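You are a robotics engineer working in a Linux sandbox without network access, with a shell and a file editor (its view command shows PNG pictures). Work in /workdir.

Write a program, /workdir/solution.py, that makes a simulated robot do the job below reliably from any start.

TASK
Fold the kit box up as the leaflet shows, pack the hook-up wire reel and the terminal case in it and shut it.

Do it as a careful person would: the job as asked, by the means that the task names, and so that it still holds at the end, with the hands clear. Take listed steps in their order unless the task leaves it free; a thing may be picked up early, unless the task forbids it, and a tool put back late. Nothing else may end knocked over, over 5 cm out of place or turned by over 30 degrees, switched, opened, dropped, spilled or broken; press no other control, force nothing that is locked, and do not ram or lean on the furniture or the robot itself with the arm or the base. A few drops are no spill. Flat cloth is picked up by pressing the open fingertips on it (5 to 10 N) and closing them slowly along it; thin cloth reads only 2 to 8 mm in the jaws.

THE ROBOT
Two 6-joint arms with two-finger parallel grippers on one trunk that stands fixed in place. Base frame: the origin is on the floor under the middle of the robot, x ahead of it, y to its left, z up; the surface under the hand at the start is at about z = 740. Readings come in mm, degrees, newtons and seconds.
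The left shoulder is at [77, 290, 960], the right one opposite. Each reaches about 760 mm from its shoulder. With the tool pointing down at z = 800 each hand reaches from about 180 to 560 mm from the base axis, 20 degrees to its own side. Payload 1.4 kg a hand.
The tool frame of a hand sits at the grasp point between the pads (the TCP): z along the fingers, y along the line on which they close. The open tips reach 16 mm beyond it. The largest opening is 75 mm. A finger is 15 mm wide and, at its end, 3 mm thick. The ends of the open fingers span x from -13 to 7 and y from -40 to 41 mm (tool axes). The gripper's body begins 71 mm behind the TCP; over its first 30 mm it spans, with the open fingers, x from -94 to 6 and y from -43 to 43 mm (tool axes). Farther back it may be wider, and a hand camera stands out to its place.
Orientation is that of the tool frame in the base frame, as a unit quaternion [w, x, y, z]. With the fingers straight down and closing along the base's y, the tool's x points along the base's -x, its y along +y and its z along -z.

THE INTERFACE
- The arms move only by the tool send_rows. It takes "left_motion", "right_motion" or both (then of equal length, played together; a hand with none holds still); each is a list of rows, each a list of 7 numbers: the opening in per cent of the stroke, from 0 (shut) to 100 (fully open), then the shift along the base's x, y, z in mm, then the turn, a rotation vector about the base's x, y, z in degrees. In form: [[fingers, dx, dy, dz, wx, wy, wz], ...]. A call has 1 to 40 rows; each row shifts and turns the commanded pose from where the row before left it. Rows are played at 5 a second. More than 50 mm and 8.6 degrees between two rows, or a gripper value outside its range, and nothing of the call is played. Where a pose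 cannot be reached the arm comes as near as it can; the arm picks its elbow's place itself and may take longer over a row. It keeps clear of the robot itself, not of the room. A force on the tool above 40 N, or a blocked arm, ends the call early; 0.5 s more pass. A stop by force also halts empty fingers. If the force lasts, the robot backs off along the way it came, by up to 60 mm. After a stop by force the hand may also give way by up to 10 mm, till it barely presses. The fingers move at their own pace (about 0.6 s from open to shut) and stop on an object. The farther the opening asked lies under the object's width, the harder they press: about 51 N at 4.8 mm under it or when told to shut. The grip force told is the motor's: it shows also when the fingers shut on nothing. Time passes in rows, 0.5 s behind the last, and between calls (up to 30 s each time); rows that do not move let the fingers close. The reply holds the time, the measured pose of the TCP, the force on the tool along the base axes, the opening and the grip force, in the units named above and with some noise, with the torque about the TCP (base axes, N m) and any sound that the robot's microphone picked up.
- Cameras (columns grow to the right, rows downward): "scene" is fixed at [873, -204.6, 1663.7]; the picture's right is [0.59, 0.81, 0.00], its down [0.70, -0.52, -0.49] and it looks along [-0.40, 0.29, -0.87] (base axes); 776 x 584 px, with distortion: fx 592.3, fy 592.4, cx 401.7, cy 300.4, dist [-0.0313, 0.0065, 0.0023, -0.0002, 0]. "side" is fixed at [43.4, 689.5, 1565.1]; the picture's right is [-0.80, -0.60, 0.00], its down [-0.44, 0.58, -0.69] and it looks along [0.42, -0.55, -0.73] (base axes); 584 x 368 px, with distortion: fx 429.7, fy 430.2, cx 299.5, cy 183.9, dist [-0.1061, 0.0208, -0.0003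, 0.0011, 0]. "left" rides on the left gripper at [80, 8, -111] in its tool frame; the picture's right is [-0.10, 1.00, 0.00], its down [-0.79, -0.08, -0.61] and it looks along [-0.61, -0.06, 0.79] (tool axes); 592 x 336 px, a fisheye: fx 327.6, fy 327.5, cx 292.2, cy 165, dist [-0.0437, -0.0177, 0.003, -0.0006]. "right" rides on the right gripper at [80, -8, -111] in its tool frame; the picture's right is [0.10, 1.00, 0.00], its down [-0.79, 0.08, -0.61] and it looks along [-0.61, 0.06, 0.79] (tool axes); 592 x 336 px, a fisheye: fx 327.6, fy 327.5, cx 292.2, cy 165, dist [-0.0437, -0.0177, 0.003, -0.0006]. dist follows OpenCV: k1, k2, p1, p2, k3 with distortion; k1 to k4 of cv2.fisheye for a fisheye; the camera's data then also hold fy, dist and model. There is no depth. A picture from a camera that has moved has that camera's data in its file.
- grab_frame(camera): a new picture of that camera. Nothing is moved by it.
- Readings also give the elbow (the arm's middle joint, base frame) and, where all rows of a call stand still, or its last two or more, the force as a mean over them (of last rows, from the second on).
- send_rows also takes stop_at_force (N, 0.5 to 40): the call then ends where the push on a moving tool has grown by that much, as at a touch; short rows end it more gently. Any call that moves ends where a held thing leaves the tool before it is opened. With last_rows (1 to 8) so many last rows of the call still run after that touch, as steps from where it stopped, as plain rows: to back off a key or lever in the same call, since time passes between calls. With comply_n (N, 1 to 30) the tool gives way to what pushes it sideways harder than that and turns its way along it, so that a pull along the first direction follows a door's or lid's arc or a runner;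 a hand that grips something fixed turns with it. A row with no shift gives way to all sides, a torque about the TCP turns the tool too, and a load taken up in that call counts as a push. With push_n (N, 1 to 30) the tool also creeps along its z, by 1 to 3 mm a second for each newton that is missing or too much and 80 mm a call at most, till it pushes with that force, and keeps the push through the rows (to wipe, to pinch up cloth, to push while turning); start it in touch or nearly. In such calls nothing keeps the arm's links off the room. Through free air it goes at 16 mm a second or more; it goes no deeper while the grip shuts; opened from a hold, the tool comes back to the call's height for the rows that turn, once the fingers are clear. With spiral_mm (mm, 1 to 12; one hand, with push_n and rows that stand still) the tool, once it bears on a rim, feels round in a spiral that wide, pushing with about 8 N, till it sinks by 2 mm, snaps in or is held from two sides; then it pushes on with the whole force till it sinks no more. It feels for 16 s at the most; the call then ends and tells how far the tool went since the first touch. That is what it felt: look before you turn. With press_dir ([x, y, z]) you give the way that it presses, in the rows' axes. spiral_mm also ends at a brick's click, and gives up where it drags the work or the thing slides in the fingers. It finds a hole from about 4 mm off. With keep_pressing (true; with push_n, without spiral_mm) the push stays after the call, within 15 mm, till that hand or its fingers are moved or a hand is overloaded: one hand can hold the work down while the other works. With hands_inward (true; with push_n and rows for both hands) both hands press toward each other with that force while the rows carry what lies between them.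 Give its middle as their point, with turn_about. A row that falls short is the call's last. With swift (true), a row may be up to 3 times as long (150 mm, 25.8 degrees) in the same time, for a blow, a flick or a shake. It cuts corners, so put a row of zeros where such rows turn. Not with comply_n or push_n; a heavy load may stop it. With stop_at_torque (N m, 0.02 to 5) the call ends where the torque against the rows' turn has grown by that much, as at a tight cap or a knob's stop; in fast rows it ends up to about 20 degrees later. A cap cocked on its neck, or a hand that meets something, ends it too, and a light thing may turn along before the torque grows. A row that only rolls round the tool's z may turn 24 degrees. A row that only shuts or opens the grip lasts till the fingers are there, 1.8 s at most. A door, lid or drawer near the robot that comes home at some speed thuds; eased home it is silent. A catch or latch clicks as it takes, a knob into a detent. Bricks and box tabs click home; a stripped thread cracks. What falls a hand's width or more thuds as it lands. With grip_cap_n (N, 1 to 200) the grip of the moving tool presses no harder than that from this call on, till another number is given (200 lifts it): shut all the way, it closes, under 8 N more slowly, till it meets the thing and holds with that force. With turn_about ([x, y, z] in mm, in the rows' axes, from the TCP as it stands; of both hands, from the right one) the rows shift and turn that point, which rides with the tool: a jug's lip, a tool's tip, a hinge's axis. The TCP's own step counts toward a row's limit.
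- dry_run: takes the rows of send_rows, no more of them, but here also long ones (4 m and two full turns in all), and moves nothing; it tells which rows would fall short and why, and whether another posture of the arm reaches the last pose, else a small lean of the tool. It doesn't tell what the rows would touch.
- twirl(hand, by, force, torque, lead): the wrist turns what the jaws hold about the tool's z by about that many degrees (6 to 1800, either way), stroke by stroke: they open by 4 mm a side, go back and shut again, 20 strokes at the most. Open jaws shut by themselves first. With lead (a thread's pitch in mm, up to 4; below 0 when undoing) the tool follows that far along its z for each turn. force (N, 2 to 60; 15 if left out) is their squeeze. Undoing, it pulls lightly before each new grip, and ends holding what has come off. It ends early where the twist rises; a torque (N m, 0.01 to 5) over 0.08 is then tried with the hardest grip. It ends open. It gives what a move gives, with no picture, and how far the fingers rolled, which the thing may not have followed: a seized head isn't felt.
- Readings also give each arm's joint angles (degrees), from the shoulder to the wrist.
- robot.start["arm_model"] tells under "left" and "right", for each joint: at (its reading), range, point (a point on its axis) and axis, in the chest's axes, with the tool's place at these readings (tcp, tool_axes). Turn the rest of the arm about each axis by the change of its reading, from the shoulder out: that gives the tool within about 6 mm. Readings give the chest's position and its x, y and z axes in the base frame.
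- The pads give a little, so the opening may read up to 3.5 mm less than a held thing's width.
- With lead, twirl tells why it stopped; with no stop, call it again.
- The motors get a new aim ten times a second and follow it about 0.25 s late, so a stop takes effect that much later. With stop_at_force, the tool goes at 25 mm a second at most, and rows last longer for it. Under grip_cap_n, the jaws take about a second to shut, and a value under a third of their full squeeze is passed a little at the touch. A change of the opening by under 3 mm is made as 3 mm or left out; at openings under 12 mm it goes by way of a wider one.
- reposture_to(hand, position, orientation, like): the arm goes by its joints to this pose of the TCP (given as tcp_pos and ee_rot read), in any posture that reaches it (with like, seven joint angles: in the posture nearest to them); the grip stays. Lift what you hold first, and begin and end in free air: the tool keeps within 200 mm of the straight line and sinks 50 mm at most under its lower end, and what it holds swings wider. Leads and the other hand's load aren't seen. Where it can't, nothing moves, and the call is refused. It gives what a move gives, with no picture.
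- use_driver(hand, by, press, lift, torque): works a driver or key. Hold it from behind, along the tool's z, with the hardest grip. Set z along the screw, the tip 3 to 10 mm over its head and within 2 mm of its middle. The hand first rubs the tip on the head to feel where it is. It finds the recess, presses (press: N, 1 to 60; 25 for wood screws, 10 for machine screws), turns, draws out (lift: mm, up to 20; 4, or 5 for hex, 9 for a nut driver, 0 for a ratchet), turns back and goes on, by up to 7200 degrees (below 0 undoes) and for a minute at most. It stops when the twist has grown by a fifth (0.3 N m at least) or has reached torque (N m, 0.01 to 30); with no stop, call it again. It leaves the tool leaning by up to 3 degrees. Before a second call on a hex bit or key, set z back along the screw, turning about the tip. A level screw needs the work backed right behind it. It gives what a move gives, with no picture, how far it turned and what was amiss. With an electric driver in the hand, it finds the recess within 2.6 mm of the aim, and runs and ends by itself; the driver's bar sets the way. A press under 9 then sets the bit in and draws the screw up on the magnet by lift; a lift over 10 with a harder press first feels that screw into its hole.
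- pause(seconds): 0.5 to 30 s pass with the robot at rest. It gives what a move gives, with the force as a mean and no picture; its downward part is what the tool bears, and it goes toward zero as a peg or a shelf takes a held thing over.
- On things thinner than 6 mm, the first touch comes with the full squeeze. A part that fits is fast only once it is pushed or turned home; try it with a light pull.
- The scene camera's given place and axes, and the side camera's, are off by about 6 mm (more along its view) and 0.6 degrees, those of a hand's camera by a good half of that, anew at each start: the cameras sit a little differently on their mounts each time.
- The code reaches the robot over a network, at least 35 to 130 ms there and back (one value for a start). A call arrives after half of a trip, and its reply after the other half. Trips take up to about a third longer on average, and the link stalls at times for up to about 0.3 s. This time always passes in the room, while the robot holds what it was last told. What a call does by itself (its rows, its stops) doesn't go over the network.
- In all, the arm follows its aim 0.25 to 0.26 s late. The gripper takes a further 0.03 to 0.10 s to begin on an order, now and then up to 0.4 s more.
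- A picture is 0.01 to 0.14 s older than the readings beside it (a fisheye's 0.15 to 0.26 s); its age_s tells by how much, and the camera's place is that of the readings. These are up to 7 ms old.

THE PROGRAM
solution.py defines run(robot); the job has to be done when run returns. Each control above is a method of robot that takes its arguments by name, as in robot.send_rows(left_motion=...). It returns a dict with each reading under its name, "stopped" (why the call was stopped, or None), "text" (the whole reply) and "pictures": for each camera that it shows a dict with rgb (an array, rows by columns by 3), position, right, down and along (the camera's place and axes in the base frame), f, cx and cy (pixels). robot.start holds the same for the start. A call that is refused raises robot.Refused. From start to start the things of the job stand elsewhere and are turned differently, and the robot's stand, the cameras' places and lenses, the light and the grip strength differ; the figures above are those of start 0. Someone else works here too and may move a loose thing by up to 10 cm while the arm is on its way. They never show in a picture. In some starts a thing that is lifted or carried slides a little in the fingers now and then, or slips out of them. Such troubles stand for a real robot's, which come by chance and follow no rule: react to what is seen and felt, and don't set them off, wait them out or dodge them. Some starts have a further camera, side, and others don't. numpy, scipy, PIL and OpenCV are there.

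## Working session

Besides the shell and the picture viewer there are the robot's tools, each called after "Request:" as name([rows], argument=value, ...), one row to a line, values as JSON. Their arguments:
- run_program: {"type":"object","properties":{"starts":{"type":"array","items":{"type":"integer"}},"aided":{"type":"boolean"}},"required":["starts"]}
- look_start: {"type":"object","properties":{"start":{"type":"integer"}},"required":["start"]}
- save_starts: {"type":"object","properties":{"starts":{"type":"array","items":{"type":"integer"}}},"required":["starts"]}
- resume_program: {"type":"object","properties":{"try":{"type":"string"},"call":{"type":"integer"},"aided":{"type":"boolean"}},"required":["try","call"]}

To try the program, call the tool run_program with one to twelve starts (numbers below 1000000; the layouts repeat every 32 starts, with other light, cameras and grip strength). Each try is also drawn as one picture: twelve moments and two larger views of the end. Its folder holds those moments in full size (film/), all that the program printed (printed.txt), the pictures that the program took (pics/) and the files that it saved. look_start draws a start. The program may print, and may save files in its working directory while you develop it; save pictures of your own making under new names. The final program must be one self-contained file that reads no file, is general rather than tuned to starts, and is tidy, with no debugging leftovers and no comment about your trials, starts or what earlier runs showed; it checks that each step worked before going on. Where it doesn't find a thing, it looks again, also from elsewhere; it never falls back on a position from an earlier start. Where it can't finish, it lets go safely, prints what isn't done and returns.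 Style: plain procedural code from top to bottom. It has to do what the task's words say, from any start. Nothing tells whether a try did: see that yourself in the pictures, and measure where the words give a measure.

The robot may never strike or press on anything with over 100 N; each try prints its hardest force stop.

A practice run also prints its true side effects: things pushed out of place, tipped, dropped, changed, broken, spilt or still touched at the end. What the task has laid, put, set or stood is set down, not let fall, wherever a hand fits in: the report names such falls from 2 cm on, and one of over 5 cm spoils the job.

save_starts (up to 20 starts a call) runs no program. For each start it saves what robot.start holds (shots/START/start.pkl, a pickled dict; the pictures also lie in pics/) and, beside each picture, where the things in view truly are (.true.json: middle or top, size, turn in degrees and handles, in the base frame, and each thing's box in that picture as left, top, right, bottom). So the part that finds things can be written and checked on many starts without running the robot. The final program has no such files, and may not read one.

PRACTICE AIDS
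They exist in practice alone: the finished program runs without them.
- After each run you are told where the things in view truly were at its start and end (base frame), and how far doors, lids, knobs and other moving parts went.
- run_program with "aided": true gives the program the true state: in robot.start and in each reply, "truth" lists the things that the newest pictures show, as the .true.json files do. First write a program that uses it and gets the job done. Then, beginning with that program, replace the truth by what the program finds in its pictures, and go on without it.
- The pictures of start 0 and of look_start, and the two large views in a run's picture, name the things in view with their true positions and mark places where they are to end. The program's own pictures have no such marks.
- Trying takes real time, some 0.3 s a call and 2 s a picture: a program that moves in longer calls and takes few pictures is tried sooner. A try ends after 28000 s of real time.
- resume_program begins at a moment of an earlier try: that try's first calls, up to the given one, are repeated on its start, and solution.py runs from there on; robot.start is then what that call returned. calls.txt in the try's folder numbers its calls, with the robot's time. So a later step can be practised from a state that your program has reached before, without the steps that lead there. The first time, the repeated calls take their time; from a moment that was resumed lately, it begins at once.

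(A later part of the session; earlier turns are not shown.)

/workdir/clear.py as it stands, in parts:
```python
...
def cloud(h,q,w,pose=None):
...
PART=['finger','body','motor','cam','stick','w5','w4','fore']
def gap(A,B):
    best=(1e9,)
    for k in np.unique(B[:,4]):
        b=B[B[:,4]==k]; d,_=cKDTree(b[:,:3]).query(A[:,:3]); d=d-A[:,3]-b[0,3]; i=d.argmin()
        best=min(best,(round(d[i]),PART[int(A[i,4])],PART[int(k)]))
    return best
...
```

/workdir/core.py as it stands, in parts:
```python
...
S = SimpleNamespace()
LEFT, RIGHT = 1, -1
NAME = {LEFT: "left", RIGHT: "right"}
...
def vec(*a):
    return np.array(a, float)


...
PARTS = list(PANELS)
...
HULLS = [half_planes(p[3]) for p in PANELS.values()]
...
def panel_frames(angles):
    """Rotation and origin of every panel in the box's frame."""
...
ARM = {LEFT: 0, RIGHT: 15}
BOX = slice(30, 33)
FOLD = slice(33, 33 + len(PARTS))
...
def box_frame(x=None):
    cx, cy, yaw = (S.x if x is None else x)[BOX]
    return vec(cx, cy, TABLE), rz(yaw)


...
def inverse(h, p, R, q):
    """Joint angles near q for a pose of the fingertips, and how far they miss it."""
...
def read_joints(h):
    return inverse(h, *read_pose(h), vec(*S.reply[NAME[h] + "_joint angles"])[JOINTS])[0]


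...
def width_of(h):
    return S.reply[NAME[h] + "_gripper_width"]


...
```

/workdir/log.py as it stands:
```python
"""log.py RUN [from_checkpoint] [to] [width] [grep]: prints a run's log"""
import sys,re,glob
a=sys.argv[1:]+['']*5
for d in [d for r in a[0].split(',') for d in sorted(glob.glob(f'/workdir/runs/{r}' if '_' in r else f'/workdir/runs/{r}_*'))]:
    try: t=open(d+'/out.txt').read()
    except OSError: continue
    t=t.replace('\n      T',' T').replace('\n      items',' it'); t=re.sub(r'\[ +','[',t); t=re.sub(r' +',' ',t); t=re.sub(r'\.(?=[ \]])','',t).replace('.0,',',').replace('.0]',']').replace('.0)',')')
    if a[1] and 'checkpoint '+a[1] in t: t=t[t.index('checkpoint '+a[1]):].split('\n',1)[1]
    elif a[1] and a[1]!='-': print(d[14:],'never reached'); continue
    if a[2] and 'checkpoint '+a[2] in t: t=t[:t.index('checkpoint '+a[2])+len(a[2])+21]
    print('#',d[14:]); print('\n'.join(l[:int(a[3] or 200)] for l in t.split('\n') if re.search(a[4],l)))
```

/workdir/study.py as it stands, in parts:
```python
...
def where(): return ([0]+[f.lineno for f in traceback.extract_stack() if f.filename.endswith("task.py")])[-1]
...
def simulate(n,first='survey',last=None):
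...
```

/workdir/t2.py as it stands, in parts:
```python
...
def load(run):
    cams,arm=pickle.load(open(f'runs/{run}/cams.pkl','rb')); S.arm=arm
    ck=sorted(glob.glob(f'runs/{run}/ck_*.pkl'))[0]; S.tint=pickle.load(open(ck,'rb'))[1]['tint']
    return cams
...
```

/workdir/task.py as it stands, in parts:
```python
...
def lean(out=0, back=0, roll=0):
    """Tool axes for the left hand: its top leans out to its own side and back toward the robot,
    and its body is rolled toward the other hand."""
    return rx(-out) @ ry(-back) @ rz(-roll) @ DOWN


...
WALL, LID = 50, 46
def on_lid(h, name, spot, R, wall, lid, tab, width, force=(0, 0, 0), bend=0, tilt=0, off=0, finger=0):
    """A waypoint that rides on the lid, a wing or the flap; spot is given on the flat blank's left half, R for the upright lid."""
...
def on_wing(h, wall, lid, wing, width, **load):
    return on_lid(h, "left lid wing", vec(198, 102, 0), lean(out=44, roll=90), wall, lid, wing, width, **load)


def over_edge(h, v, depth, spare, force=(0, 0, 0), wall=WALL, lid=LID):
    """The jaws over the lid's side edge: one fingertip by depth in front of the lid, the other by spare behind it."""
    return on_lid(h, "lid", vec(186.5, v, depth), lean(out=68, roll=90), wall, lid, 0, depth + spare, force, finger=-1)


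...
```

```bash
cd /workdir; cat lg.sh; cat sm.py | head -40; for s in 0 5 16; do echo "=== $s"; ./lg.sh 061_start$s lock_front finish 230; done
```

```text
#!/bin/bash
# lg.sh RUN from to width [drop-regex of look fields]
python3 /workdir/log.py "$1" "$2" "$3" 999 "$6" | sed -E "s/ (${5:-ls|rs|lfe|rfe|fw|wt|iw|lbe|rbe})=[-0-9.]+(~[0-9]+\/[-0-9.?]+)?//g; s/np.float64//g; s/(\.[0-9])[0-9]{4,}/\1/g" | cut -c1-${4:-250}
"""sm.py RUN: summary of a batch"""
import sys,glob,re
for d in sorted(glob.glob(f'/workdir/runs/{sys.argv[1]}*')):
    try: t=open(d+'/out.txt').read()
    except OSError: continue
    print('#',d[14:],re.findall('checkpoint (.*)',t)[-1:])
    L=t.split('\n'); ck=''
    for i,l in enumerate(L):
        if 'checkpoint' in l: ck=l.split()[2]
        if re.search('SETBACK|FAILED|!!|withdraw',l) and 'heard: click' not in l: print('  after',ck,l[:230])
    print('  end',re.sub(r'\.0\b','',L[-2].strip())[:250])
=== 0
# 061_start0
[262] look l 136/259 off0.00 box [454.4 -16.9 -1.3] err [5.4 5.1 0.7]
[265] lifted l: tip[-32 82.7 70.4] lag[-4 1.2 -1.6] F[1.3 -0.3 -0.8] w2.2 T bw=-0.8 box=(369, -17, 787, 0, 1)
[268] under l: tip[-32.4 82.8 70.4] lag[-4.4 1.3 -1.6] F[0.1 -1.2 -1.2] w2.2 r: tip[209.5 -92.4 49.2] lag[0.5 -0.2 1.6] F[-0.9 0.1 0.6] w45.0 T box=(368, -17, 787, 0, 1)
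[272] up l: tip[-30.4 79.3 22.1] lag[-2.4 -2.2 -1.9] F[0 0.2 14.2] w2.2 r: tip[31.5 -101.3 119.2] lag[-4.8 1.4 -0.2] F[2.1 -0.2 -0.3] w45.0 T l=9.9 rlw=4.4 box=(370, -20, 742, -1, 1)
[274] pinched l: tip[-30.9 79.5 22 ] lag[-2.9 -2 -2 ] F[0.6 -0.1 12.4] w2.2 r: tip[63.5 -103.4 127.9] lag[-0.2 -1.4 -5 ] F[0.4 1.3 -1 ] w2.2 T bw=86.8 l=4.5 lf=-1.3 rlw=-1.6 box=(367, -21, 743, -2, 1)
[277] look l 98/274 off0.00 box [367.6 -20.9 -3.8] err [6.6 -1.9 0.2] bw=86~2/84.7 l=0~2/5.3 rlw=-0~0/-3.0 lf=0~0/-1.3
== checkpoint raise_back call 277 t=507.5 cpu=36
[280] both l: tip[66.8 100.1 130.9] lag[-1.4 -1.9 -1.9] F[0.7 1.1 0.5] w2.2 r: tip[70.8 -94.4 127.3] lag[-6.2 -2.1 -5.5] F[-1.2 0 0.6] w2.2 T bw=83.7 l=5.7 rlw=-2.8 box=(357, -20, 743, -3, 1)
[282] creased l: tip[33.5 97.6 102.3] lag[-0.5 -4.4 0.1] F[2.3 -2.5 3.9] w2.2 r: tip[33.1 -101.5 97.7] lag[-0.9 0.5 -4.5] F[0.4 2.5 0.9] w2.2 T bw=52.4 l=81.1 box=(353, -20, 741, -6, 0)
[288] rest l: tip[88.5 98.6 122.8] lag[-0.1 -3.4 1.6] F[-0.8 -0.6 1 ] w2.2 r: tip[90.1 -44.6 107.5] lag[0.2 -2.4 -2.3] F[-0.3 -1.7 -0.1] w2.2 T bw=47.9 l=46.2 rlw=0.1 box=(361, -21, 745, -4, 2)
[290] twisted l: tip[73.4 68.9 121 ] lag[3.5 8.3 1.7] F[-1.2 5.4 -0.2] w2.2 r: tip[89.9 -44.3 105 ] lag[0 -2.2 -4.8] F[0.1 -3.2 0.4] w2.2 T llw=132.7 l=47.8 lf=-7.5 box=(361, -22, 744, -4, 1)
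[295] regrip l: tip[79.5 99.4 106.8] lag[-1.9 -0.6 -2.1] F[2.2 1.6 -0.2] w45.0 r: tip[86.9 -43.8 103.8] lag[-3 -1.7 -6 ] F[0.2 -0.3 0.2] w2.2 T llw=77.8 l=46.4 lf=-1.4 box=(356, -19, 743, -4, 1)
[297] swept l: tip[75.1 50 106.3] lag[-7.3 -4 -2.7] F[-2.6 0.8 0.2] w42.2 r: tip[85.7 -40.8 104.5] lag[-4.2 1.4 -5.3] F[1.6 -1.5 0.7] w2.2 T llw=130.0 box=(355, -15, 743, -4, 1)
[299] !! ['stopped in row 2 (left hand): the held thing left the tool; the commanded pose is now the measured one']
[302] squeezed {-1: [(42.1), 0, 0], 1: [(45.8), 12, 1.5]} 1.1 l: tip[84.6 45.1 110 ] lag[-0.1 -0.7 0.7] F[0.3 1.4 1.4] w11.8 r: tip[88.6 -42.3 107.3] lag[-1.2 -0.1 -2.5] F[0.5 -0.3 -2.2] w2.2 T llw=166.8 l=45.6 box=(359, -18, 744,
[306] twisted l: tip[85.2 43.6 108.7] lag[0.6 -2.2 -0.6] F[0 -0.6 1.2] w12.1 r: tip[71.6 -51.5 118.9] lag[1.7 9.1 -0.3] F[-2 -0 -0.1] w2.2 T l=48.7 rlw=134.4 box=(362, -22, 744, 0, 2)
[311] regrip l: tip[86 44.3 107.9] lag[1.4 -1.5 -1.4] F[-0.9 0.1 -0.2] w12.1 r: tip[80.6 -99.8 107.8] lag[-0.8 0.2 -1.1] F[1.8 -0.8 -1.2] w44.0 T bw=47.1 l=47.3 rlw=78.8 box=(361, -26, 743, 0, 1)
[313] swept l: tip[78.8 39.7 106.2] lag[-5.9 -6.1 -3 ] F[-0.4 -0 0.1] w12.1 r: tip[84 -50.6 110.4] lag[1.6 3.4 1.3] F[-1 0.3 0.8] w44.0 T l=46.2 box=(355, -38, 742, 6, 0)
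[317] squeezed {-1: [(45.0), 12, 1.5], 1: [(45.8), 12, 1.5]} 50.7 l: tip[82.4 43.5 105.4] lag[-2.2 -2.3 -3.8] F[-1.4 0.4 0.7] w11.8 r: tip[86.7 -47.1 110.8] lag[2.1 -2 1.5] F[-1.4 -1.4 0.6] w35.6 T l=47.2 box=(360, -37, 742, 6, 0)
[318] SETBACK the wing hasn't gone into the jaws ['fold_wings:701', 'squeeze_wing:675', 'check:37'] T 
FAILED GiveUp('it went wrong too often') ['attempt:838'] T bw=43.6 llw=98.7 l=43.0 lf=-1.3 rlw=78.3 box=(320, 66, 741, 28, 0)

=== 5
# 061_start5
[244] look l 149/252 off0.00 box [455.7 -41.2 -0.8] err [-0.3 1.8 0.2]
[247] lifted l: tip[-31.1 86.7 72.8] lag[-3.1 5.2 0.8] F[0.1 -1 0 ] w2.0 T box=(374, -11, 790, 0, 1)
[250] under l: tip[-31.4 86.8 73 ] lag[-3.4 5.3 1 ] F[1.1 -0.5 -1.1] w2.0 r: tip[208.2 -92.7 47.2] lag[-0.8 -0.4 -0.5] F[-0.5 0.6 0.3] w46.9 T bw=-0.8
[254] up l: tip[-28.7 82.1 23.3] lag[-0.7 0.6 -0.7] F[0.8 0.7 12.9] w2.0 r: tip[32.4 -102 118.8] lag[-3.8 0.7 -0.6] F[2.1 -0.2 -1.4] w43.9 T bw=90.5 l=10.9 rlw=4.8 box=(377, -15, 743, -1, 1)
[256] !! ['the left forearm leant on something, up to 7 N']
[256] pinched l: tip[-29.9 82.4 23.4] lag[-1.9 0.9 -0.6] F[1 -0.5 13.3] w2.0 r: tip[64.4 -104.1 126.6] lag[0.8 -2.1 -6.3] F[0.4 0.8 -0.1] w2.0 T l=3.6 lf=-0.9 rlw=-1.7 box=(373, -16, 744, -2, 2)
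[259] look l 85/263 off0.00 box [368.4 -17.6 -4.5] err [1.4 -3.6 -1.5] bw=87~2/85.0 l=1~2/5.2 rlw=-0~0/-3.3
== checkpoint raise_back call 259 t=498.6 cpu=32
[262] both l: tip[67.9 103.3 131.8] lag[-0.4 1.3 -1.1] F[-1.2 -0.1 0.3] w2.0 r: tip[72.4 -97.3 126 ] lag[-5.2 -2.9 -6.8] F[-0.3 0.2 1.7] w2.0 T bw=83.6 l=5.9 rlw=-4.0 box=(364, -14, 744, -4, 2)
[264] creased l: tip[33.8 102.2 102.4] lag[-0.2 0.2 0.2] F[0.6 -1.3 3 ] w2.0 r: tip[33.7 -101.3 96.6] lag[-0.3 0.7 -5.6] F[0.1 1.6 1.6] w2.0 T bw=51.8 llw=1.9 l=81.6 rlw=-3.3 box=(359, -10, 741, -7, 0)
[270] rest l: tip[87 101.2 122.6] lag[-1.7 -0.8 1.3] F[-2.5 -0.6 0.1] w2.0 r: tip[88.1 -47.7 106.3] lag[-1.7 -0.3 -3.5] F[-1.1 0.6 0 ] w2.0 T bw=48.7 llw=-0.0 l=45.8 rlw=-0.7 box=(364, -16, 745, -5, 2)
[272] twisted l: tip[73.6 66.7 122 ] lag[3.7 6.1 2.7] F[-2.3 4.4 2.3] w2.3 r: tip[91.3 -49.6 105.2] lag[1.5 -2.3 -4.6] F[1 -2.9 -0.5] w2.0 T llw=133.0 l=48.6 lf=-7.4 box=(368, -19, 745, -4, 2)
[277] regrip l: tip[80.3 101 107.4] lag[-1.1 1 -1.6] F[1.3 1.2 -2.2] w44.2 r: tip[88.3 -48.1 104.1] lag[-1.6 -0.7 -5.7] F[0.2 -0.2 0.6] w2.0 T llw=78.1 l=46.1 lf=-1.4 box=(364, -16, 744, -5, 1)
[279] swept l: tip[85.1 56.7 110.5] lag[2.7 2.7 1.5] F[-1.4 2.6 0.8] w44.2 r: tip[85.9 -47.4 104.1] lag[-3.9 0 -5.7] F[-0.3 -3 0.6] w2.0 T llw=146.5 l=45.4 box=(359, -14, 744, -4, 1)
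[283] squeezed {-1: [(47.3), 0, 0], 1: [(51.7), 12, 1.5]} 1.6 l: tip[80.9 52.5 109.8] lag[-3.8 0.7 0.5] F[-1.8 -0.8 -0.3] w13.5 r: tip[86.6 -47.6 104.2] lag[-3.3 -0.2 -5.6] F[-0.1 0.2 0 ] w2.0 T bw=47.9 llw=162.2 box=(361, -15, 74
[287] twisted l: tip[83.3 52.2 112.7] lag[-1.4 0.5 3.5] F[-0.3 -1.7 -0.2] w13.5 r: tip[71.6 -50.2 118.9] lag[1.7 10.4 -0.4] F[-3.4 -1.2 1 ] w2.0 T llw=160.7 l=48.3 rlw=134.4 box=(369, -16, 745, 0, 2)
[292] regrip l: tip[86 52.2 112.5] lag[1.4 0.5 3.3] F[-0.2 -0 0.2] w13.5 r: tip[81.4 -100.1 108.1] lag[-0 -0.1 -0.9] F[1.5 -0.4 -0.3] w44.9 T l=46.4 rlw=78.9 box=(372, -18, 744, -1, 1)
[294] swept l: tip[78.4 47.7 111.9] lag[-6.2 -4.1 2.6] F[0 -0.2 -0.3] w13.5 r: tip[86.2 -49.5 112.2] lag[3.8 4.5 3.2] F[-0.2 -0.7 0.1] w42.2 T l=44.5 box=(363, -33, 743, 5, 1)
[298] squeezed {-1: [(44.3), 12, 1.5], 1: [(51.7), 12, 1.5]} 51.7 l: tip[82.4 51.3 110 ] lag[-2.2 -0.5 0.8] F[-1.4 -0.3 -0.3] w13.5 r: tip[87.1 -45.1 110.2] lag[2.4 -0.8 1 ] F[-0.8 -1 1.3] w35.0 T llw=159.9 l=46.7 rlw=74.9 box=(37
[299] SETBACK the wing hasn't gone into the jaws ['fold_wings:701', 'squeeze_wing:675', 'check:37'] T 
FAILED GiveUp('it went wrong too often') ['attempt:838'] T bw=43.9 llw=94.9 l=42.3 lf=-1.3 rlw=74.9 box=(342, 67, 741, 40, 0)

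=== 16
# 061_start16
[288] look l 137/252 off0.00 box [454.2 -11.6 -1.3] err [-7.8 -1.6 -0.3]
[291] lifted l: tip[-31.1 83.5 71 ] lag[-3.1 2 -1 ] F[1.9 -0.5 -0.3] w2.1 T bw=-0.8 box=(382, -6, 789, -1, 1)
[294] under l: tip[-31.5 83.7 70.9] lag[-3.5 2.2 -1.1] F[0.9 -0.3 -0.7] w2.1 r: tip[209.1 -91.2 49.5] lag[0.1 1.1 1.8] F[0.1 -0.2 -0.3] w45.1 T 
[298] up l: tip[-29.9 81.6 22 ] lag[-1.9 0.1 -2 ] F[1.4 -0.5 12.1] w2.1 r: tip[31.3 -101.7 116.6] lag[-5 1.1 -2.8] F[2.2 -0.8 0.5] w45.1 T l=9.8 rlw=4.7 box=(382, -9, 743, -1, 1)
[300] !! ['the left forearm leant on something, up to 5 N']
[300] pinched l: tip[-30.4 81.5 21.9] lag[-2.4 0 -2.1] F[-0.2 0 12.8] w2.1 r: tip[62.5 -103.6 126.2] lag[-1.2 -1.6 -6.6] F[-0.7 1.1 0.1] w2.1 T l=4.0 lf=-1.3 rlw=-2.2 box=(380, -10, 744, -2, 2)
[303] look l 83/273 off0.00 box [366.9 -15 -4.1] err [-7.1 -7 -0.1] bw=85~2/85.3 l=2~2/5.0 rlw=-0~0/-3.7 lf=0~0/-1.3
== checkpoint raise_back call 303 t=586.0 cpu=38
[306] both l: tip[66.1 101.7 131.8] lag[-2.2 -0.3 -1.1] F[-1 -0.2 1.8] w2.1 r: tip[72 -94.6 126 ] lag[-6.4 -2.3 -6.9] F[-0.9 -0.8 1.2] w2.1 T bw=84.2 llw=-1.1 l=5.6 box=(369, -9, 744, -3, 2)
[308] creased l: tip[32.4 99.1 101.9] lag[-1.6 -2.9 -0.3] F[0.9 -2.9 2.8] w2.1 r: tip[32.2 -101.8 95.9] lag[-1.8 0.2 -6.3] F[-0.5 2.8 2.8] w2.1 T bw=53.5 llw=1.0 l=80.1 box=(364, -7, 741, -6, 0)
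[314] rest l: tip[88.7 100.8 122.8] lag[-0 -1.2 1.6] F[-1.1 0.5 0.6] w2.1 r: tip[89.3 -47.2 106.3] lag[-0.5 -0.3 -3.5] F[1 -0.1 -0.3] w2.1 T bw=49.0 llw=-0.3 l=45.9 rlw=-0.9 box=(372, -8, 745, -4, 2)
[316] twisted l: tip[74.8 69.2 123.3] lag[5 8.6 4 ] F[-2 5.4 0.2] w2.1 r: tip[90.4 -49.2 105.2] lag[0.5 -2.3 -4.6] F[0.7 -3.4 0.5] w2.1 T llw=132.7 l=47.2 lf=-7.8 box=(374, -10, 744, -4, 2)
[321] regrip l: tip[78.4 100.4 108.9] lag[-3 0.4 -0.1] F[1.6 -0.1 -1.5] w45.1 r: tip[84.8 -47.5 103.3] lag[-5.1 -0.6 -6.5] F[-0.1 -0.6 -0.3] w2.1 T llw=77.9 l=45.1 lf=-1.4 box=(366, -7, 743, -4, 1)
[323] swept l: tip[81.6 52.4 111.3] lag[-0.8 -1.6 2.3] F[0.1 0.9 -0.1] w42.3 r: tip[84.3 -46.1 103.4] lag[-5.6 0.7 -6.4] F[0.7 -1.7 0.3] w2.1 T llw=146.7 box=(364, -5, 743, -4, 1)
[327] squeezed {-1: [(46.8), 0, 0], 1: [(48.6), 12, 1.5]} 0.9 l: tip[81.2 49.3 107.9] lag[-3.4 0.7 -1.3] F[-1.7 0.5 0.9] w13.3 r: tip[86 -46.4 102.2] lag[-3.9 0.5 -7.6] F[0.2 -1 0 ] w2.1 T bw=46.8 llw=165.1 l=47.7 box=(366, -6, 74
[328] SETBACK the wing hasn't gone into the jaws ['fold_wings:696', 'squeeze_wing:675', 'check:37'] T 
FAILED GiveUp('it went wrong too often') ['attempt:838'] T bw=44.0 llw=95.8 l=41.6 lf=-1.3 box=(323, 91, 741, 31, 0)
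```

```bash
cd /workdir; ls runs/061_start5 runs/061_start5/pics | tail -40; sed -n 245,262p runs/061_start5/calls.txt | cut -c1-300
```

```text
276_right.json
276_right.png
279_left.json
279_left.png
283_scene.json
283_scene.png
286_scene.json
286_scene.png
290_scene.json
290_scene.png
292_scene.json
292_scene.png
294_left.json
294_left.png
298_scene.json
298_scene.png
300_scene.json
300_scene.png
306_scene.json
306_scene.png
308_scene.json
308_scene.png
313_scene.json
313_scene.png
315_scene.json
315_scene.png
319_scene.json
319_scene.png
323_scene.json
323_scene.png
328_scene.json
328_scene.png
330_scene.json
330_scene.png
334_scene.json
334_scene.png
335_scene.json
335_scene.png
338_scene.json
338_scene.png
245 471.9 s send_rows
246 473.7 s send_rows
247 476.9 s send_rows
248 477.0 s grab_frame
249 481.1 s send_rows
250 483.8 s send_rows
251 483.9 s grab_frame
252 486.4 s send_rows
253 487.8 s send_rows
254 492.8 s send_rows
255 492.9 s grab_frame
256 495.0 s send_rows
257 495.1 s grab_frame
258 498.6 s send_rows
259 498.7 s grab_frame
260 502.4 s send_rows
261 504.1 s send_rows
262 505.9 s send_rows
```

```bash
cd /workdir; ls runs/061_start5/pics | grep png | wc -l; python3 - <<'E'
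import json,glob
for f in sorted(glob.glob('runs/061_start5/pics/*.json'))[-26:]:
    j=json.load(open(f)); print(f[-20:], {k:j[k] for k in j if k in('time','age_s','taken')})
E
cat mont.py; cat t3.py | head -60
```

```text
91
/pics/260_scene.json {'age_s': 0.07}
/pics/263_scene.json {'age_s': 0.09}
/pics/265_scene.json {'age_s': 0.067}
5/pics/269_left.json {'age_s': 0.227}
/pics/272_scene.json {'age_s': 0.057}
5/pics/275_left.json {'age_s': 0.219}
/pics/276_right.json {'age_s': 0.189}
5/pics/279_left.json {'age_s': 0.238}
/pics/283_scene.json {'age_s': 0.066}
/pics/286_scene.json {'age_s': 0.046}
/pics/290_scene.json {'age_s': 0.04}
/pics/292_scene.json {'age_s': 0.072}
5/pics/294_left.json {'age_s': 0.231}
/pics/298_scene.json {'age_s': 0.074}
/pics/300_scene.json {'age_s': 0.091}
/pics/306_scene.json {'age_s': 0.041}
/pics/308_scene.json {'age_s': 0.096}
/pics/313_scene.json {'age_s': 0.058}
/pics/315_scene.json {'age_s': 0.065}
/pics/319_scene.json {'age_s': 0.081}
/pics/323_scene.json {'age_s': 0.1}
/pics/328_scene.json {'age_s': 0.051}
/pics/330_scene.json {'age_s': 0.095}
/pics/334_scene.json {'age_s': 0.047}
/pics/335_scene.json {'age_s': 0.064}
/pics/338_scene.json {'age_s': 0.085}
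"""python3 mont.py rundir x0 y0 w h scale cols name... : montage of a run's pictures by file stem"""
import sys,cv2,numpy as np
run=sys.argv[1]; x0,y0,w,h=map(int,sys.argv[2:6]); s=float(sys.argv[6]); cols=int(sys.argv[7])
ims=[]
for n in sys.argv[8:]:
    im=cv2.imread(f'/workdir/runs/{run}/pics/{n}.png'); im=cv2.copyMakeBorder(im,0,600,0,600,cv2.BORDER_CONSTANT)
    im=cv2.resize(im[y0:y0+h,x0:x0+w],None,fx=s,fy=s,interpolation=cv2.INTER_CUBIC); cv2.putText(im,n,(4,16),0,.5,(0,255,255),1); ims.append(im)
while len(ims)%cols: ims.append(ims[0]*0)
cv2.imwrite('/workdir/v.png',np.vstack([np.hstack(ims[i:i+cols]) for i in range(0,len(ims),cols)]))
import study
from study import *
from task import *
G=simulate(0,last='fold_wings'); S.x[BOX]=408,-15,0
import copy
q0={h:S.arm[h].q.copy() for h in NAME}
def conf(h,w):
    q,miss=inverse(h,w[0],w[1],q0[h]); return q,miss
def boxgap(h,q,w,wing):
    a=np.full(len(PARTS),90.); a[0]=0
    for k,v in {'back wall':WALL,'lid':LID,'left lid wing':wing,'right lid wing':wing,'lid flap':68}.items(): a[PARTS.index(k)]=v
    Rs,ts=panel_frames(a); o,B=box_frame(); T=clear.cloud(h,q,w); X=(T[:,:3]-o)@B; best={0:(999,),1:(999,)}
    for k,H in enumerate(HULLS):
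        if PARTS[k]=='right lid wing': continue
        L=(X-ts[k])@Rs[k]; d=np.hypot(np.maximum((L[:,:2]@H[:,:2].T-H[:,2]).max(1),0),L[:,2])-T[:,3]-1.5
        for f in (0,1):
            dd=np.where((T[:,4]>0)==f,d,999); best[f]=min(best[f],(round(dd.min()),clear.PART[int(T[dd.argmin(),4])][:3],PARTS[k][-6:]))
    return best[0][::2],best[1]

for fo,fv in((55,30),):
  qL,_=conf(LEFT,on_lid(LEFT,"lid flap",vec(250,12,0),lean(out=40,roll=90),WALL,LID,68,0)); CL=clear.cloud(LEFT,qL,0)
  for out in (20,32,44,56):
   for u,v in ((205,107),(190,107),(172,107)):
    o=[]
    for ang,off,w in((102,15,18),(102,0,18),(91,0,0)):
        q,miss=conf(RIGHT,on_lid(RIGHT,"left lid wing",vec(u,v,0),lean(out=out,roll=90),WALL,LID,ang,w,off=off))
        c=clear.cloud(RIGHT,q,w)
        o.append((clear.gap(CL,c)[0],*boxgap(RIGHT,q,w,ang)))
    print(out,u,*o)
```

```bash
cd /workdir; python3 mont.py 061_start5 150 60 520 440 1.1 3 286_scene 290_scene 292_scene 319_scene 323_scene 328_scene; cat study.py; cat clear.py
```

```text
"""offline: nominal pipeline at a bench -> reach, gaps, hand clouds"""
import sys,pickle,traceback
import core,task,clear,shots
from core import *
np.set_printoptions(precision=0,suppress=True,linewidth=200)
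class Fake:
    start=pickle.load(open('/workdir/shots/0/start.pkl','rb'))
    def send_rows(s,**kw): return s.start
    pause=reposture_to=send_rows
rows0=core.rows_to; G=SimpleNamespace(lines=len(sys.argv)>3,aside=None)
def where(): return ([0]+[f.lineno for f in traceback.extract_stack() if f.filename.endswith("task.py")])[-1]
def rows(h,*a):
    try: r=rows0(h,*a)
    except Setback:
        G.bad.add((G.step,NAME[h][0],where())); return np.zeros(7)
    q,miss=inverse(h,*S.arm[h].sent,S.arm[h].q); G.cm[h]=q
    if miss>2: G.bad.add((G.step,NAME[h][0],'cmd',where()))
    G.log.append((G.step+(f":{where()}" if G.lines else ""),h,dict(G.cm),{k:(S.arm[k].q.copy(),S.arm[k].width) for k in NAME},np.r_[S.x[30:]])); return r
rj0=core.read_joints; core.rows_to=rows; core.read_joints=lambda h: S.arm[h].q if hasattr(S.arm[h],"q") else rj0(h)
task.look=task.picture=lambda *a,**k: None; task.find_fingertips=lambda c: True; task.check=lambda *a: None
task.width_of=lambda h: 6
task.seek_item=lambda name,cams,mid,*a: vec(*mid)
from dev import job_names
Fake.start['text']='heard: click'
def simulate(n,first='survey',last=None):
    T=shots.load(n); set_up(Fake()); b=T['kit box']; S.x[BOX]=*b['centre'][:2],b['yaw']+90
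    P=grid((450,760,10),(-380,220,10),(TABLE,TABLE,1)); L=(P-[*STANDS[n][:2],TABLE])@rz(STANDS[n][2]); S.clutter=P[(L[:,0]>0)&(L[:,1]>0)]
    S.item={k:vec(*T[k]['centre'][:2],(T[k]['yaw']+90)*(k==task.CASE)) for k in (task.REEL,task.CASE)}
    G.bad=set(); G.log=[]; G.cm={h:S.arm[h].q for h in NAME}; G.step='park'
    move({h:[task.park(h)] for h in NAME}); G.log=[]
    names=job_names(task.JOB)
    for G.step,(_,f,*args) in list(zip(names,task.JOB))[names.index(first):names.index(last)+1 if last else None]:
        if G.step!='map_table': f(*args)
        if G.step=='clear_itemcase': G.aside=list(S.item.values())
    return G
def report(G,every=6):
    out={}
    for step,h,cm,tr,x in G.log[::every]:
        C={k:clear.cloud(k,cm[k],tr[k][1]) for k in NAME}; c=C[h]
        d=np.hypot(np.maximum(c[:,0]-150,0),np.maximum(c[:,2]-850,0))-c[:,3]+20*(c[:,4]>=2)
        m=np.minimum(cm[h]-S.arm[h].range[:,0],S.arm[h].range[:,1]-cm[h])
        P=joint_frames(h,cm[h])[2]; ext=np.linalg.norm(P[3]-P[1])
        new=[clear.gap(C[1],C[-1])[0],round(d.min()),(round(m.min()),NAME[h][0],int(m.argmin())+1),(-round(ext),NAME[h][0])]
        out[step]=[min(a,b) for a,b in zip(out.get(step,new),new)]
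    return out
STANDS=pickle.load(open('stands.pkl','rb')); STANDS.update({5:vec(650,265,3),14:vec(755,190,16),24:vec(615,230,16),27:vec(650,150,8),28:vec(500,170,10)})
def stand_gap(P,st):
    L=(P[:,:3]-[*st[:2],TABLE])@rz(st[2]); d,s,z=L.T
    face=-d*cos(30.7)+z*sin(30.7); back=(d-175)*0.995+z*0.1
    return np.hypot(np.maximum(-s,0),np.hypot(np.maximum(np.maximum(face,back),0),np.maximum(z-252,0)))+np.minimum(0,np.maximum(np.maximum(face,back),np.maximum(-s,z-252)))-P[:,3]
def clouds(G,every=5,hand=LEFT):
    out={}
    for step,h,cm,tr,x in G.log[::every]:
        c=clear.cloud(hand,*tr[hand])[::3,:4]; Rs,ts=panel_frames(x[3:])
        B=np.vstack([np.c_[p[3],np.zeros(len(p[3]))]@Rs[k].T+ts[k] for k,p in enumerate(PANELS.values())])@rz(x[2]).T+[*x[:2],TABLE]
        out.setdefault(step,[]).append(np.r_[c,np.c_[B,np.zeros(len(B))]])
    return {k:np.vstack(v) for k,v in out.items()}
if __name__=='__main__':
    for n in eval(sys.argv[1]):
        G=simulate(n,last=sys.argv[2] if len(sys.argv)>2 else None); o=[]
        R=report(G,7); C=clouds(G); CR=clouds(G,5,RIGHT)
        for k,P in C.items():
            g,pl,lim,ext=R.get(k,(99,99,(99,),(0,))); st=stand_gap(P,STANDS[n]).min()
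            bad=[f'gap{g}']*(g<38)+[f'plat{pl}']*(pl<45)+[f'lim{lim}']*(lim[0]<12)+[f'ext{ext}']*(ext[0]<-495)+[f'stand{st:.0f}']*int(st<15)
            if k.split(':')[0] not in('survey','clear_itemreel','clear_itemcase','packreel','packcase','shut_lid','finish') and G.aside:
                Q=np.r_[P,CR[k]]
                d=min((np.hypot(np.maximum(np.linalg.norm(Q[:,:2]-p[:2],axis=1)-33,0),np.maximum(Q[:,2]-758,0))-Q[:,3]).min() for p in G.aside)
                bad+=[f'item{d:.0f}']*int(d<15)
            if bad: o.append(k+':'+','.join(bad))
        print(n,task.bench(345)[1],task.bench(440)[1],sorted(G.bad),*o,flush=True)
from core import *
from scipy.spatial import cKDTree
def grid(x,y,z,s=8):
    g=[np.linspace(a,b,max(2,int((b-a)/s)+1)) for a,b in (x,y,z)]; P=np.stack(np.meshgrid(*g),-1).reshape(-1,3)
    on=np.any([np.isclose(P[:,i],a)|np.isclose(P[:,i],b) for i,(a,b) in enumerate((x,y,z))],0); return P[on]
def finger(w):
    P=[]
    for d in np.arange(0,88,4.):
        lo=max(-94,-5.5-0.76*d-0.25*max(0,d-20)); th=3+0.28*d
        for x in np.linspace(lo,6,max(2,int((6-lo)/6))):
            t=3+(th-3)*min(1,(x-lo)/25)
            for sg in (1,-1): P+=[(x,sg*w/2,16-d),(x,sg*min(w/2+t,max(43,w/2+12)),16-d)]
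    return np.array(P)
BODY=grid((-94,6),(-43,43),(-101,-71))
def cloud(h,q,w,pose=None):
    t,R,P,A=joint_frames(h,q)
    L=[(finger(w),0,0),(BODY,0,1),(np.array([(-44,0,z) for z in (-115,-130,-150)]),33,2),(np.array([(80,8*h,-111)])+np.outer([0,8],[.61,0,-.79]),20,3),(np.linspace((0,0,-140),(80,8*h,-125),10),6,4)]
    out=[np.c_[X@R.T+t,np.full(len(X),r),np.full(len(X),k)] for X,r,k in L]
    for a,b,r,k in ((P[5],P[4],36,5),(P[4],P[3],38,6),(P[3],P[2],36,7)):
        X=np.linspace(a,b,8 if k<7 else 20); out.append(np.c_[X,np.full(len(X),r),np.full(len(X),k)])
    for i,k in ((3,6),(4,5)):
        X=P[i]+np.outer([-15,15],A[i]); out.append(np.c_[X,np.full(2,36),np.full(2,k)])
    return np.vstack(out)
PART=['finger','body','motor','cam','stick','w5','w4','fore']
def gap(A,B):
    best=(1e9,)
    for k in np.unique(B[:,4]):
        b=B[B[:,4]==k]; d,_=cKDTree(b[:,:3]).query(A[:,:3]); d=d-A[:,3]-b[0,3]; i=d.argmin()
        best=min(best,(round(d[i]),PART[int(A[i,4])],PART[int(k)]))
    return best
if __name__=='__main__':
    import pickle,re,collections
    G=collections.defaultdict(list)
    for run,n in (('014',37),('015',15)):
        out,S.arm=pickle.load(open(f'runs/{run}_start0/dry.pkl','rb'))
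        for P,t in out:
            if 'other arm' not in t: continue
            k=int(re.search(r'row (\d+)',t).group(1)); C={}
            for h in NAME:
                (a,b,e),w=P[h]; C[h]=cloud(h,inverse(h,b[0]+(e[0]-b[0])*(k-2.4)/n,b[1],S.arm[h].q)[0],w)
            g=gap(C[1],C[-1]); G[tuple(sorted(g[1:]))].append(g[0])
    for k,v in sorted(G.items()): print(k,len(v),np.percentile(v,[0,25,50,75,100]))
```

View /workdir/v.png

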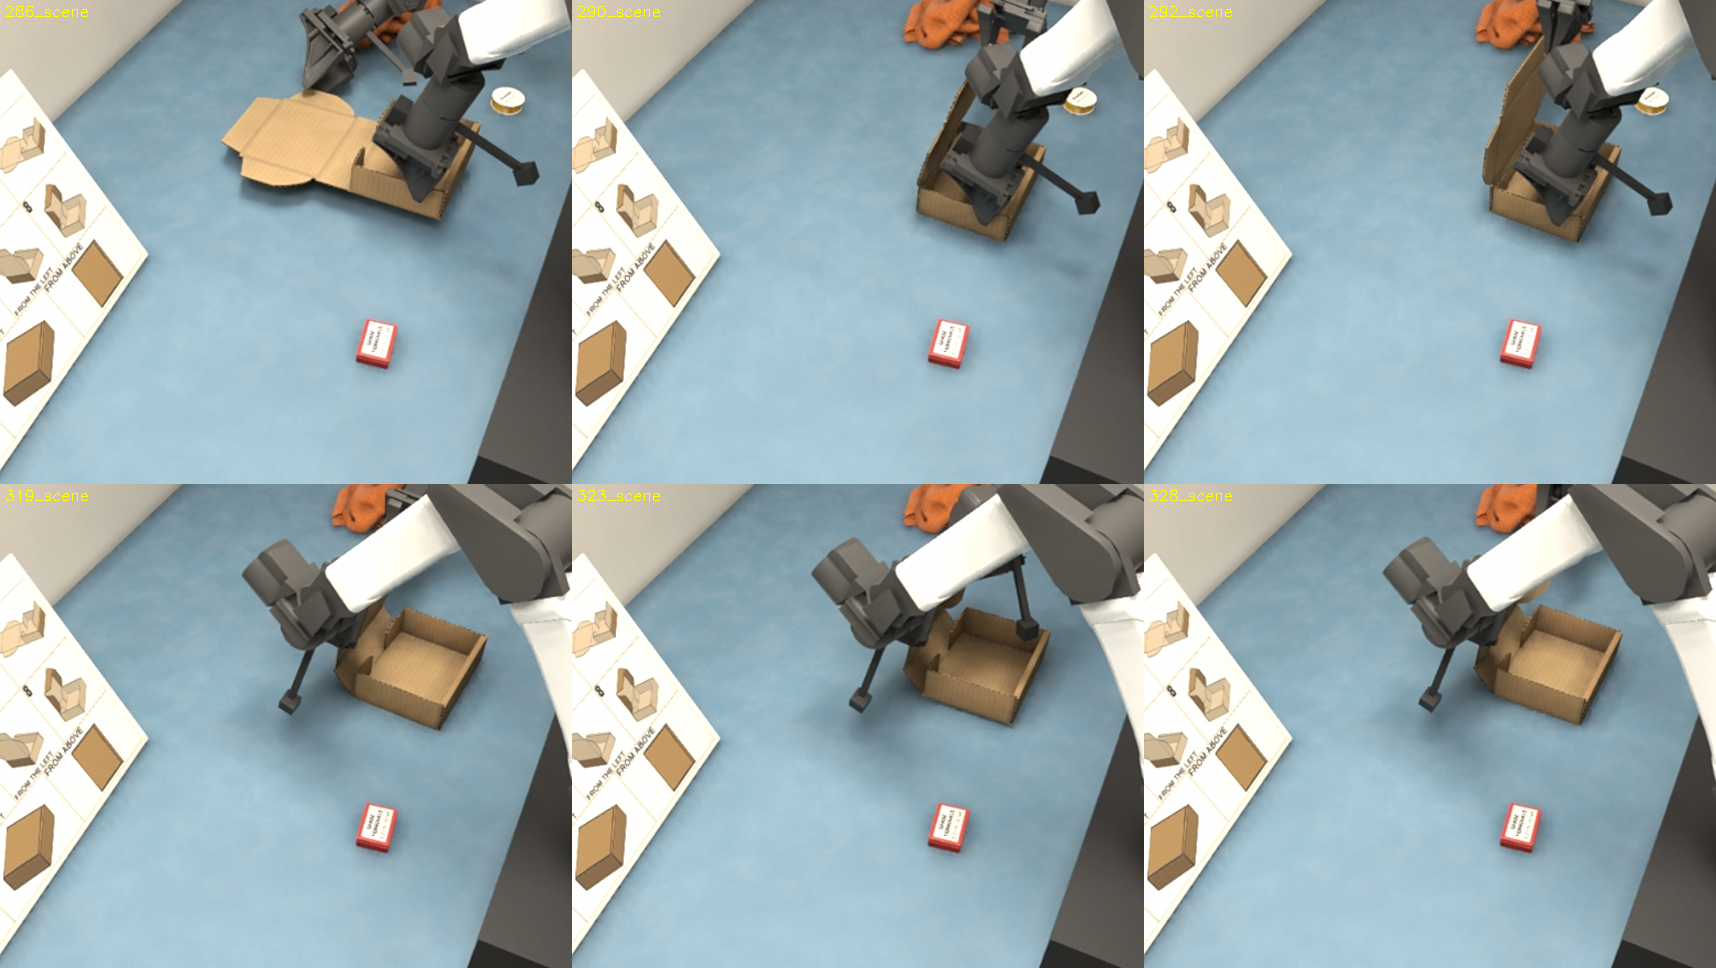

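```bash
cd /workdir; cat > t4.py <<'E'
import pickle,sys
from core import *
import clear,core
np.set_printoptions(precision=0,suppress=True,linewidth=200)
cams,arms=pickle.load(open(f'runs/{sys.argv[1]}/cams.pkl','rb')); S.arm=arms
def boxgap(h,q,w,ang,o,B):
    Rs,ts=panel_frames(ang); T=clear.cloud(h,q,w); X=(T[:,:3]-o)@B; best={}
    for k,H in enumerate(HULLS):
        L=(X-ts[k])@Rs[k]; d=np.hypot(np.maximum((L[:,:2]@H[:,:2].T-H[:,2]).max(1),0),L[:,2])-T[:,3]-1.5
        for f in range(1,8):
            dd=np.where(T[:,4]==f,d,999); best[clear.PART[f]]=min(best.get(clear.PART[f],(999,)),(round(dd.min()),PARTS[k][-6:]))
    return {k:v for k,v in best.items() if v[0]<40}
for c in cams:
    if c['tag'] in sys.argv[2:]:
        S.x=c['x']; S.reply=c['reply']; ang=S.x[FOLD].copy()
        for p,a in c['ang'].items(): ang[PARTS.index(p)]=a
        q={h:read_joints(h)+S.x[ARM[h]:][:6]-c['slack'][h] for h in NAME}
        o,B=box_frame(); C={h:clear.cloud(h,q[h],width_of(h)) for h in NAME}
        for h in NAME: C[h][:,:3]+=S.x[ARM[h]:][6:9]
        print(c['n'],c['tag'],'arms',clear.gap(C[1],C[-1]),[boxgap(h,q[h],width_of(h),ang,o-S.x[ARM[h]:][6:9],B) for h in NAME])
E
for s in 0 5 16; do python3 t4.py 061_start$s up pinched both; done; grep -l "leant" runs/*/out.txt; grep -h "leant" runs/*/out.txt | cut -c1-150
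```

```text
273 up arms (104, 'w5', 'body') [{}, {}]
275 pinched arms (110, 'w5', 'body') [{'body': (37, 'd wing')}, {}]
281 both arms (177, 'body', 'body') [{}, {'body': (38, 'd flap')}]
255 up arms (108, 'w5', 'body') [{'body': (17, 'd wing'), 'w5': (10, 'd flap'), 'w4': (17, 'd flap')}, {}]
257 pinched arms (113, 'w5', 'body') [{}, {}]
263 both arms (183, 'body', 'body') [{}, {}]
299 up arms (108, 'w5', 'body') [{}, {}]
301 pinched arms (112, 'w5', 'body') [{}, {}]
307 both arms (177, 'body', 'body') [{}, {'body': (37, 'd flap')}]
runs/037_start0/out.txt
runs/061_start16/out.txt
runs/061_start5/out.txt
[260] !! ['the left forearm leant on something, up to 5 N']
[300] !! ['the left forearm leant on something, up to 5 N']
[256] !! ['the left forearm leant on something, up to 7 N']
```

```bash
cd /workdir; cat > t3.py <<'E'
import study
from study import *
from task import *
G=simulate(0,last='raise_back'); S.x[BOX]=375,-15,0
q0={h:S.arm[h].q.copy() for h in NAME}
def conf(h,w,q=None):
    q,miss=inverse(h,w[0],w[1],q0[h] if q is None else q); return q,miss
Rs=[]; q=None
for a in np.linspace(0,135,10):
    q,m=conf(RIGHT,on_wing(RIGHT,WALL,LID,a,0),q); Rs.append(clear.cloud(RIGHT,q,0))
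q,m=conf(RIGHT,on_wing(RIGHT,WALL,LID,78,24,off=45),q); Rs.append(clear.cloud(RIGHT,q,24))
for v in (130,100,48):
    q,m=conf(RIGHT,over_edge(RIGHT,v,27,14),q); Rs.append(clear.cloud(RIGHT,q,41))
def rep(tag,w):
    q,m=conf(LEFT,w); C=clear.cloud(LEFT,q,w[2]); g=[clear.gap(C,R) for R in Rs]
    lim=np.minimum(q-S.arm[LEFT].range[:,0],S.arm[LEFT].range[:,1]-q).min()
    print(tag,round(m),round(lim),[x[0] for x in g],min(g)[1:])
rep('now',over_edge(LEFT,48,12,1.5))
for out in (45,55,68,80):
    for u,v in ((228,35),(228,52),(250,45),(250,58)):
        rep((out,u,v),on_lid(LEFT,'lid',vec(u,v,0),lean(out=out,roll=90),WALL,LID,0,0))
E
python3 t3.py
```

```text
now 0 27 [144, 143, 140, 136, 131, 126, 119, 102, 68, 37, 132, 174, 144, 92] ('body', 'w5')
(45, 228, 35) 0 51 [128, 117, 105, 94, 84, 75, 64, 30, -4, -31, 77, 164, 136, 88] ('body', 'w5')
(45, 228, 52) 0 50 [145, 134, 122, 110, 100, 92, 79, 43, 5, -30, 93, 181, 152, 103] ('body', 'w5')
(45, 250, 45) 0 50 [139, 134, 123, 111, 99, 88, 67, 31, -5, -27, 89, 180, 153, 107] ('body', 'w5')
(45, 250, 58) 0 49 [152, 146, 135, 123, 111, 101, 79, 43, 6, -18, 101, 193, 165, 118] ('body', 'w5')
(55, 228, 35) 0 41 [133, 131, 127, 115, 104, 94, 83, 48, 10, -27, 99, 165, 137, 89] ('body', 'w5')
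(55, 228, 52) 0 39 [149, 148, 143, 132, 120, 110, 99, 62, 24, -11, 115, 182, 153, 104] ('body', 'w5')
(55, 250, 45) 0 40 [142, 141, 134, 122, 110, 100, 88, 51, 14, -13, 110, 181, 154, 108] ('body', 'w5')
(55, 250, 58) 0 39 [155, 154, 146, 134, 122, 112, 100, 63, 26, -2, 123, 194, 166, 119] ('body', 'w5')
(68, 228, 35) 0 28 [134, 132, 130, 126, 120, 110, 100, 74, 36, 1, 118, 167, 138, 89] ('body', 'w5')
(68, 228, 52) 0 26 [151, 149, 147, 143, 135, 125, 114, 89, 51, 18, 133, 183, 154, 105] ('body', 'w5')
(68, 250, 45) 0 27 [143, 142, 139, 130, 120, 110, 98, 78, 40, 10, 128, 183, 155, 108] ('body', 'w5')
(68, 250, 58) 0 26 [156, 155, 152, 141, 131, 121, 109, 90, 52, 23, 140, 195, 167, 119] ('body', 'w5')
(80, 228, 35) 0 17 [135, 133, 131, 127, 122, 115, 103, 85, 62, 28, 119, 167, 138, 88] ('body', 'w5')
(80, 228, 52) 0 15 [152, 150, 148, 144, 139, 129, 115, 96, 74, 44, 134, 184, 154, 104] ('body', 'w5')
(80, 250, 45) 0 16 [144, 143, 140, 131, 121, 112, 99, 83, 63, 33, 129, 182, 154, 106] ('body', 'w5')
(80, 250, 58) 0 15 [157, 156, 152, 142, 131, 122, 110, 93, 73, 46, 141, 195, 166, 118] ('body', 'w5')
```

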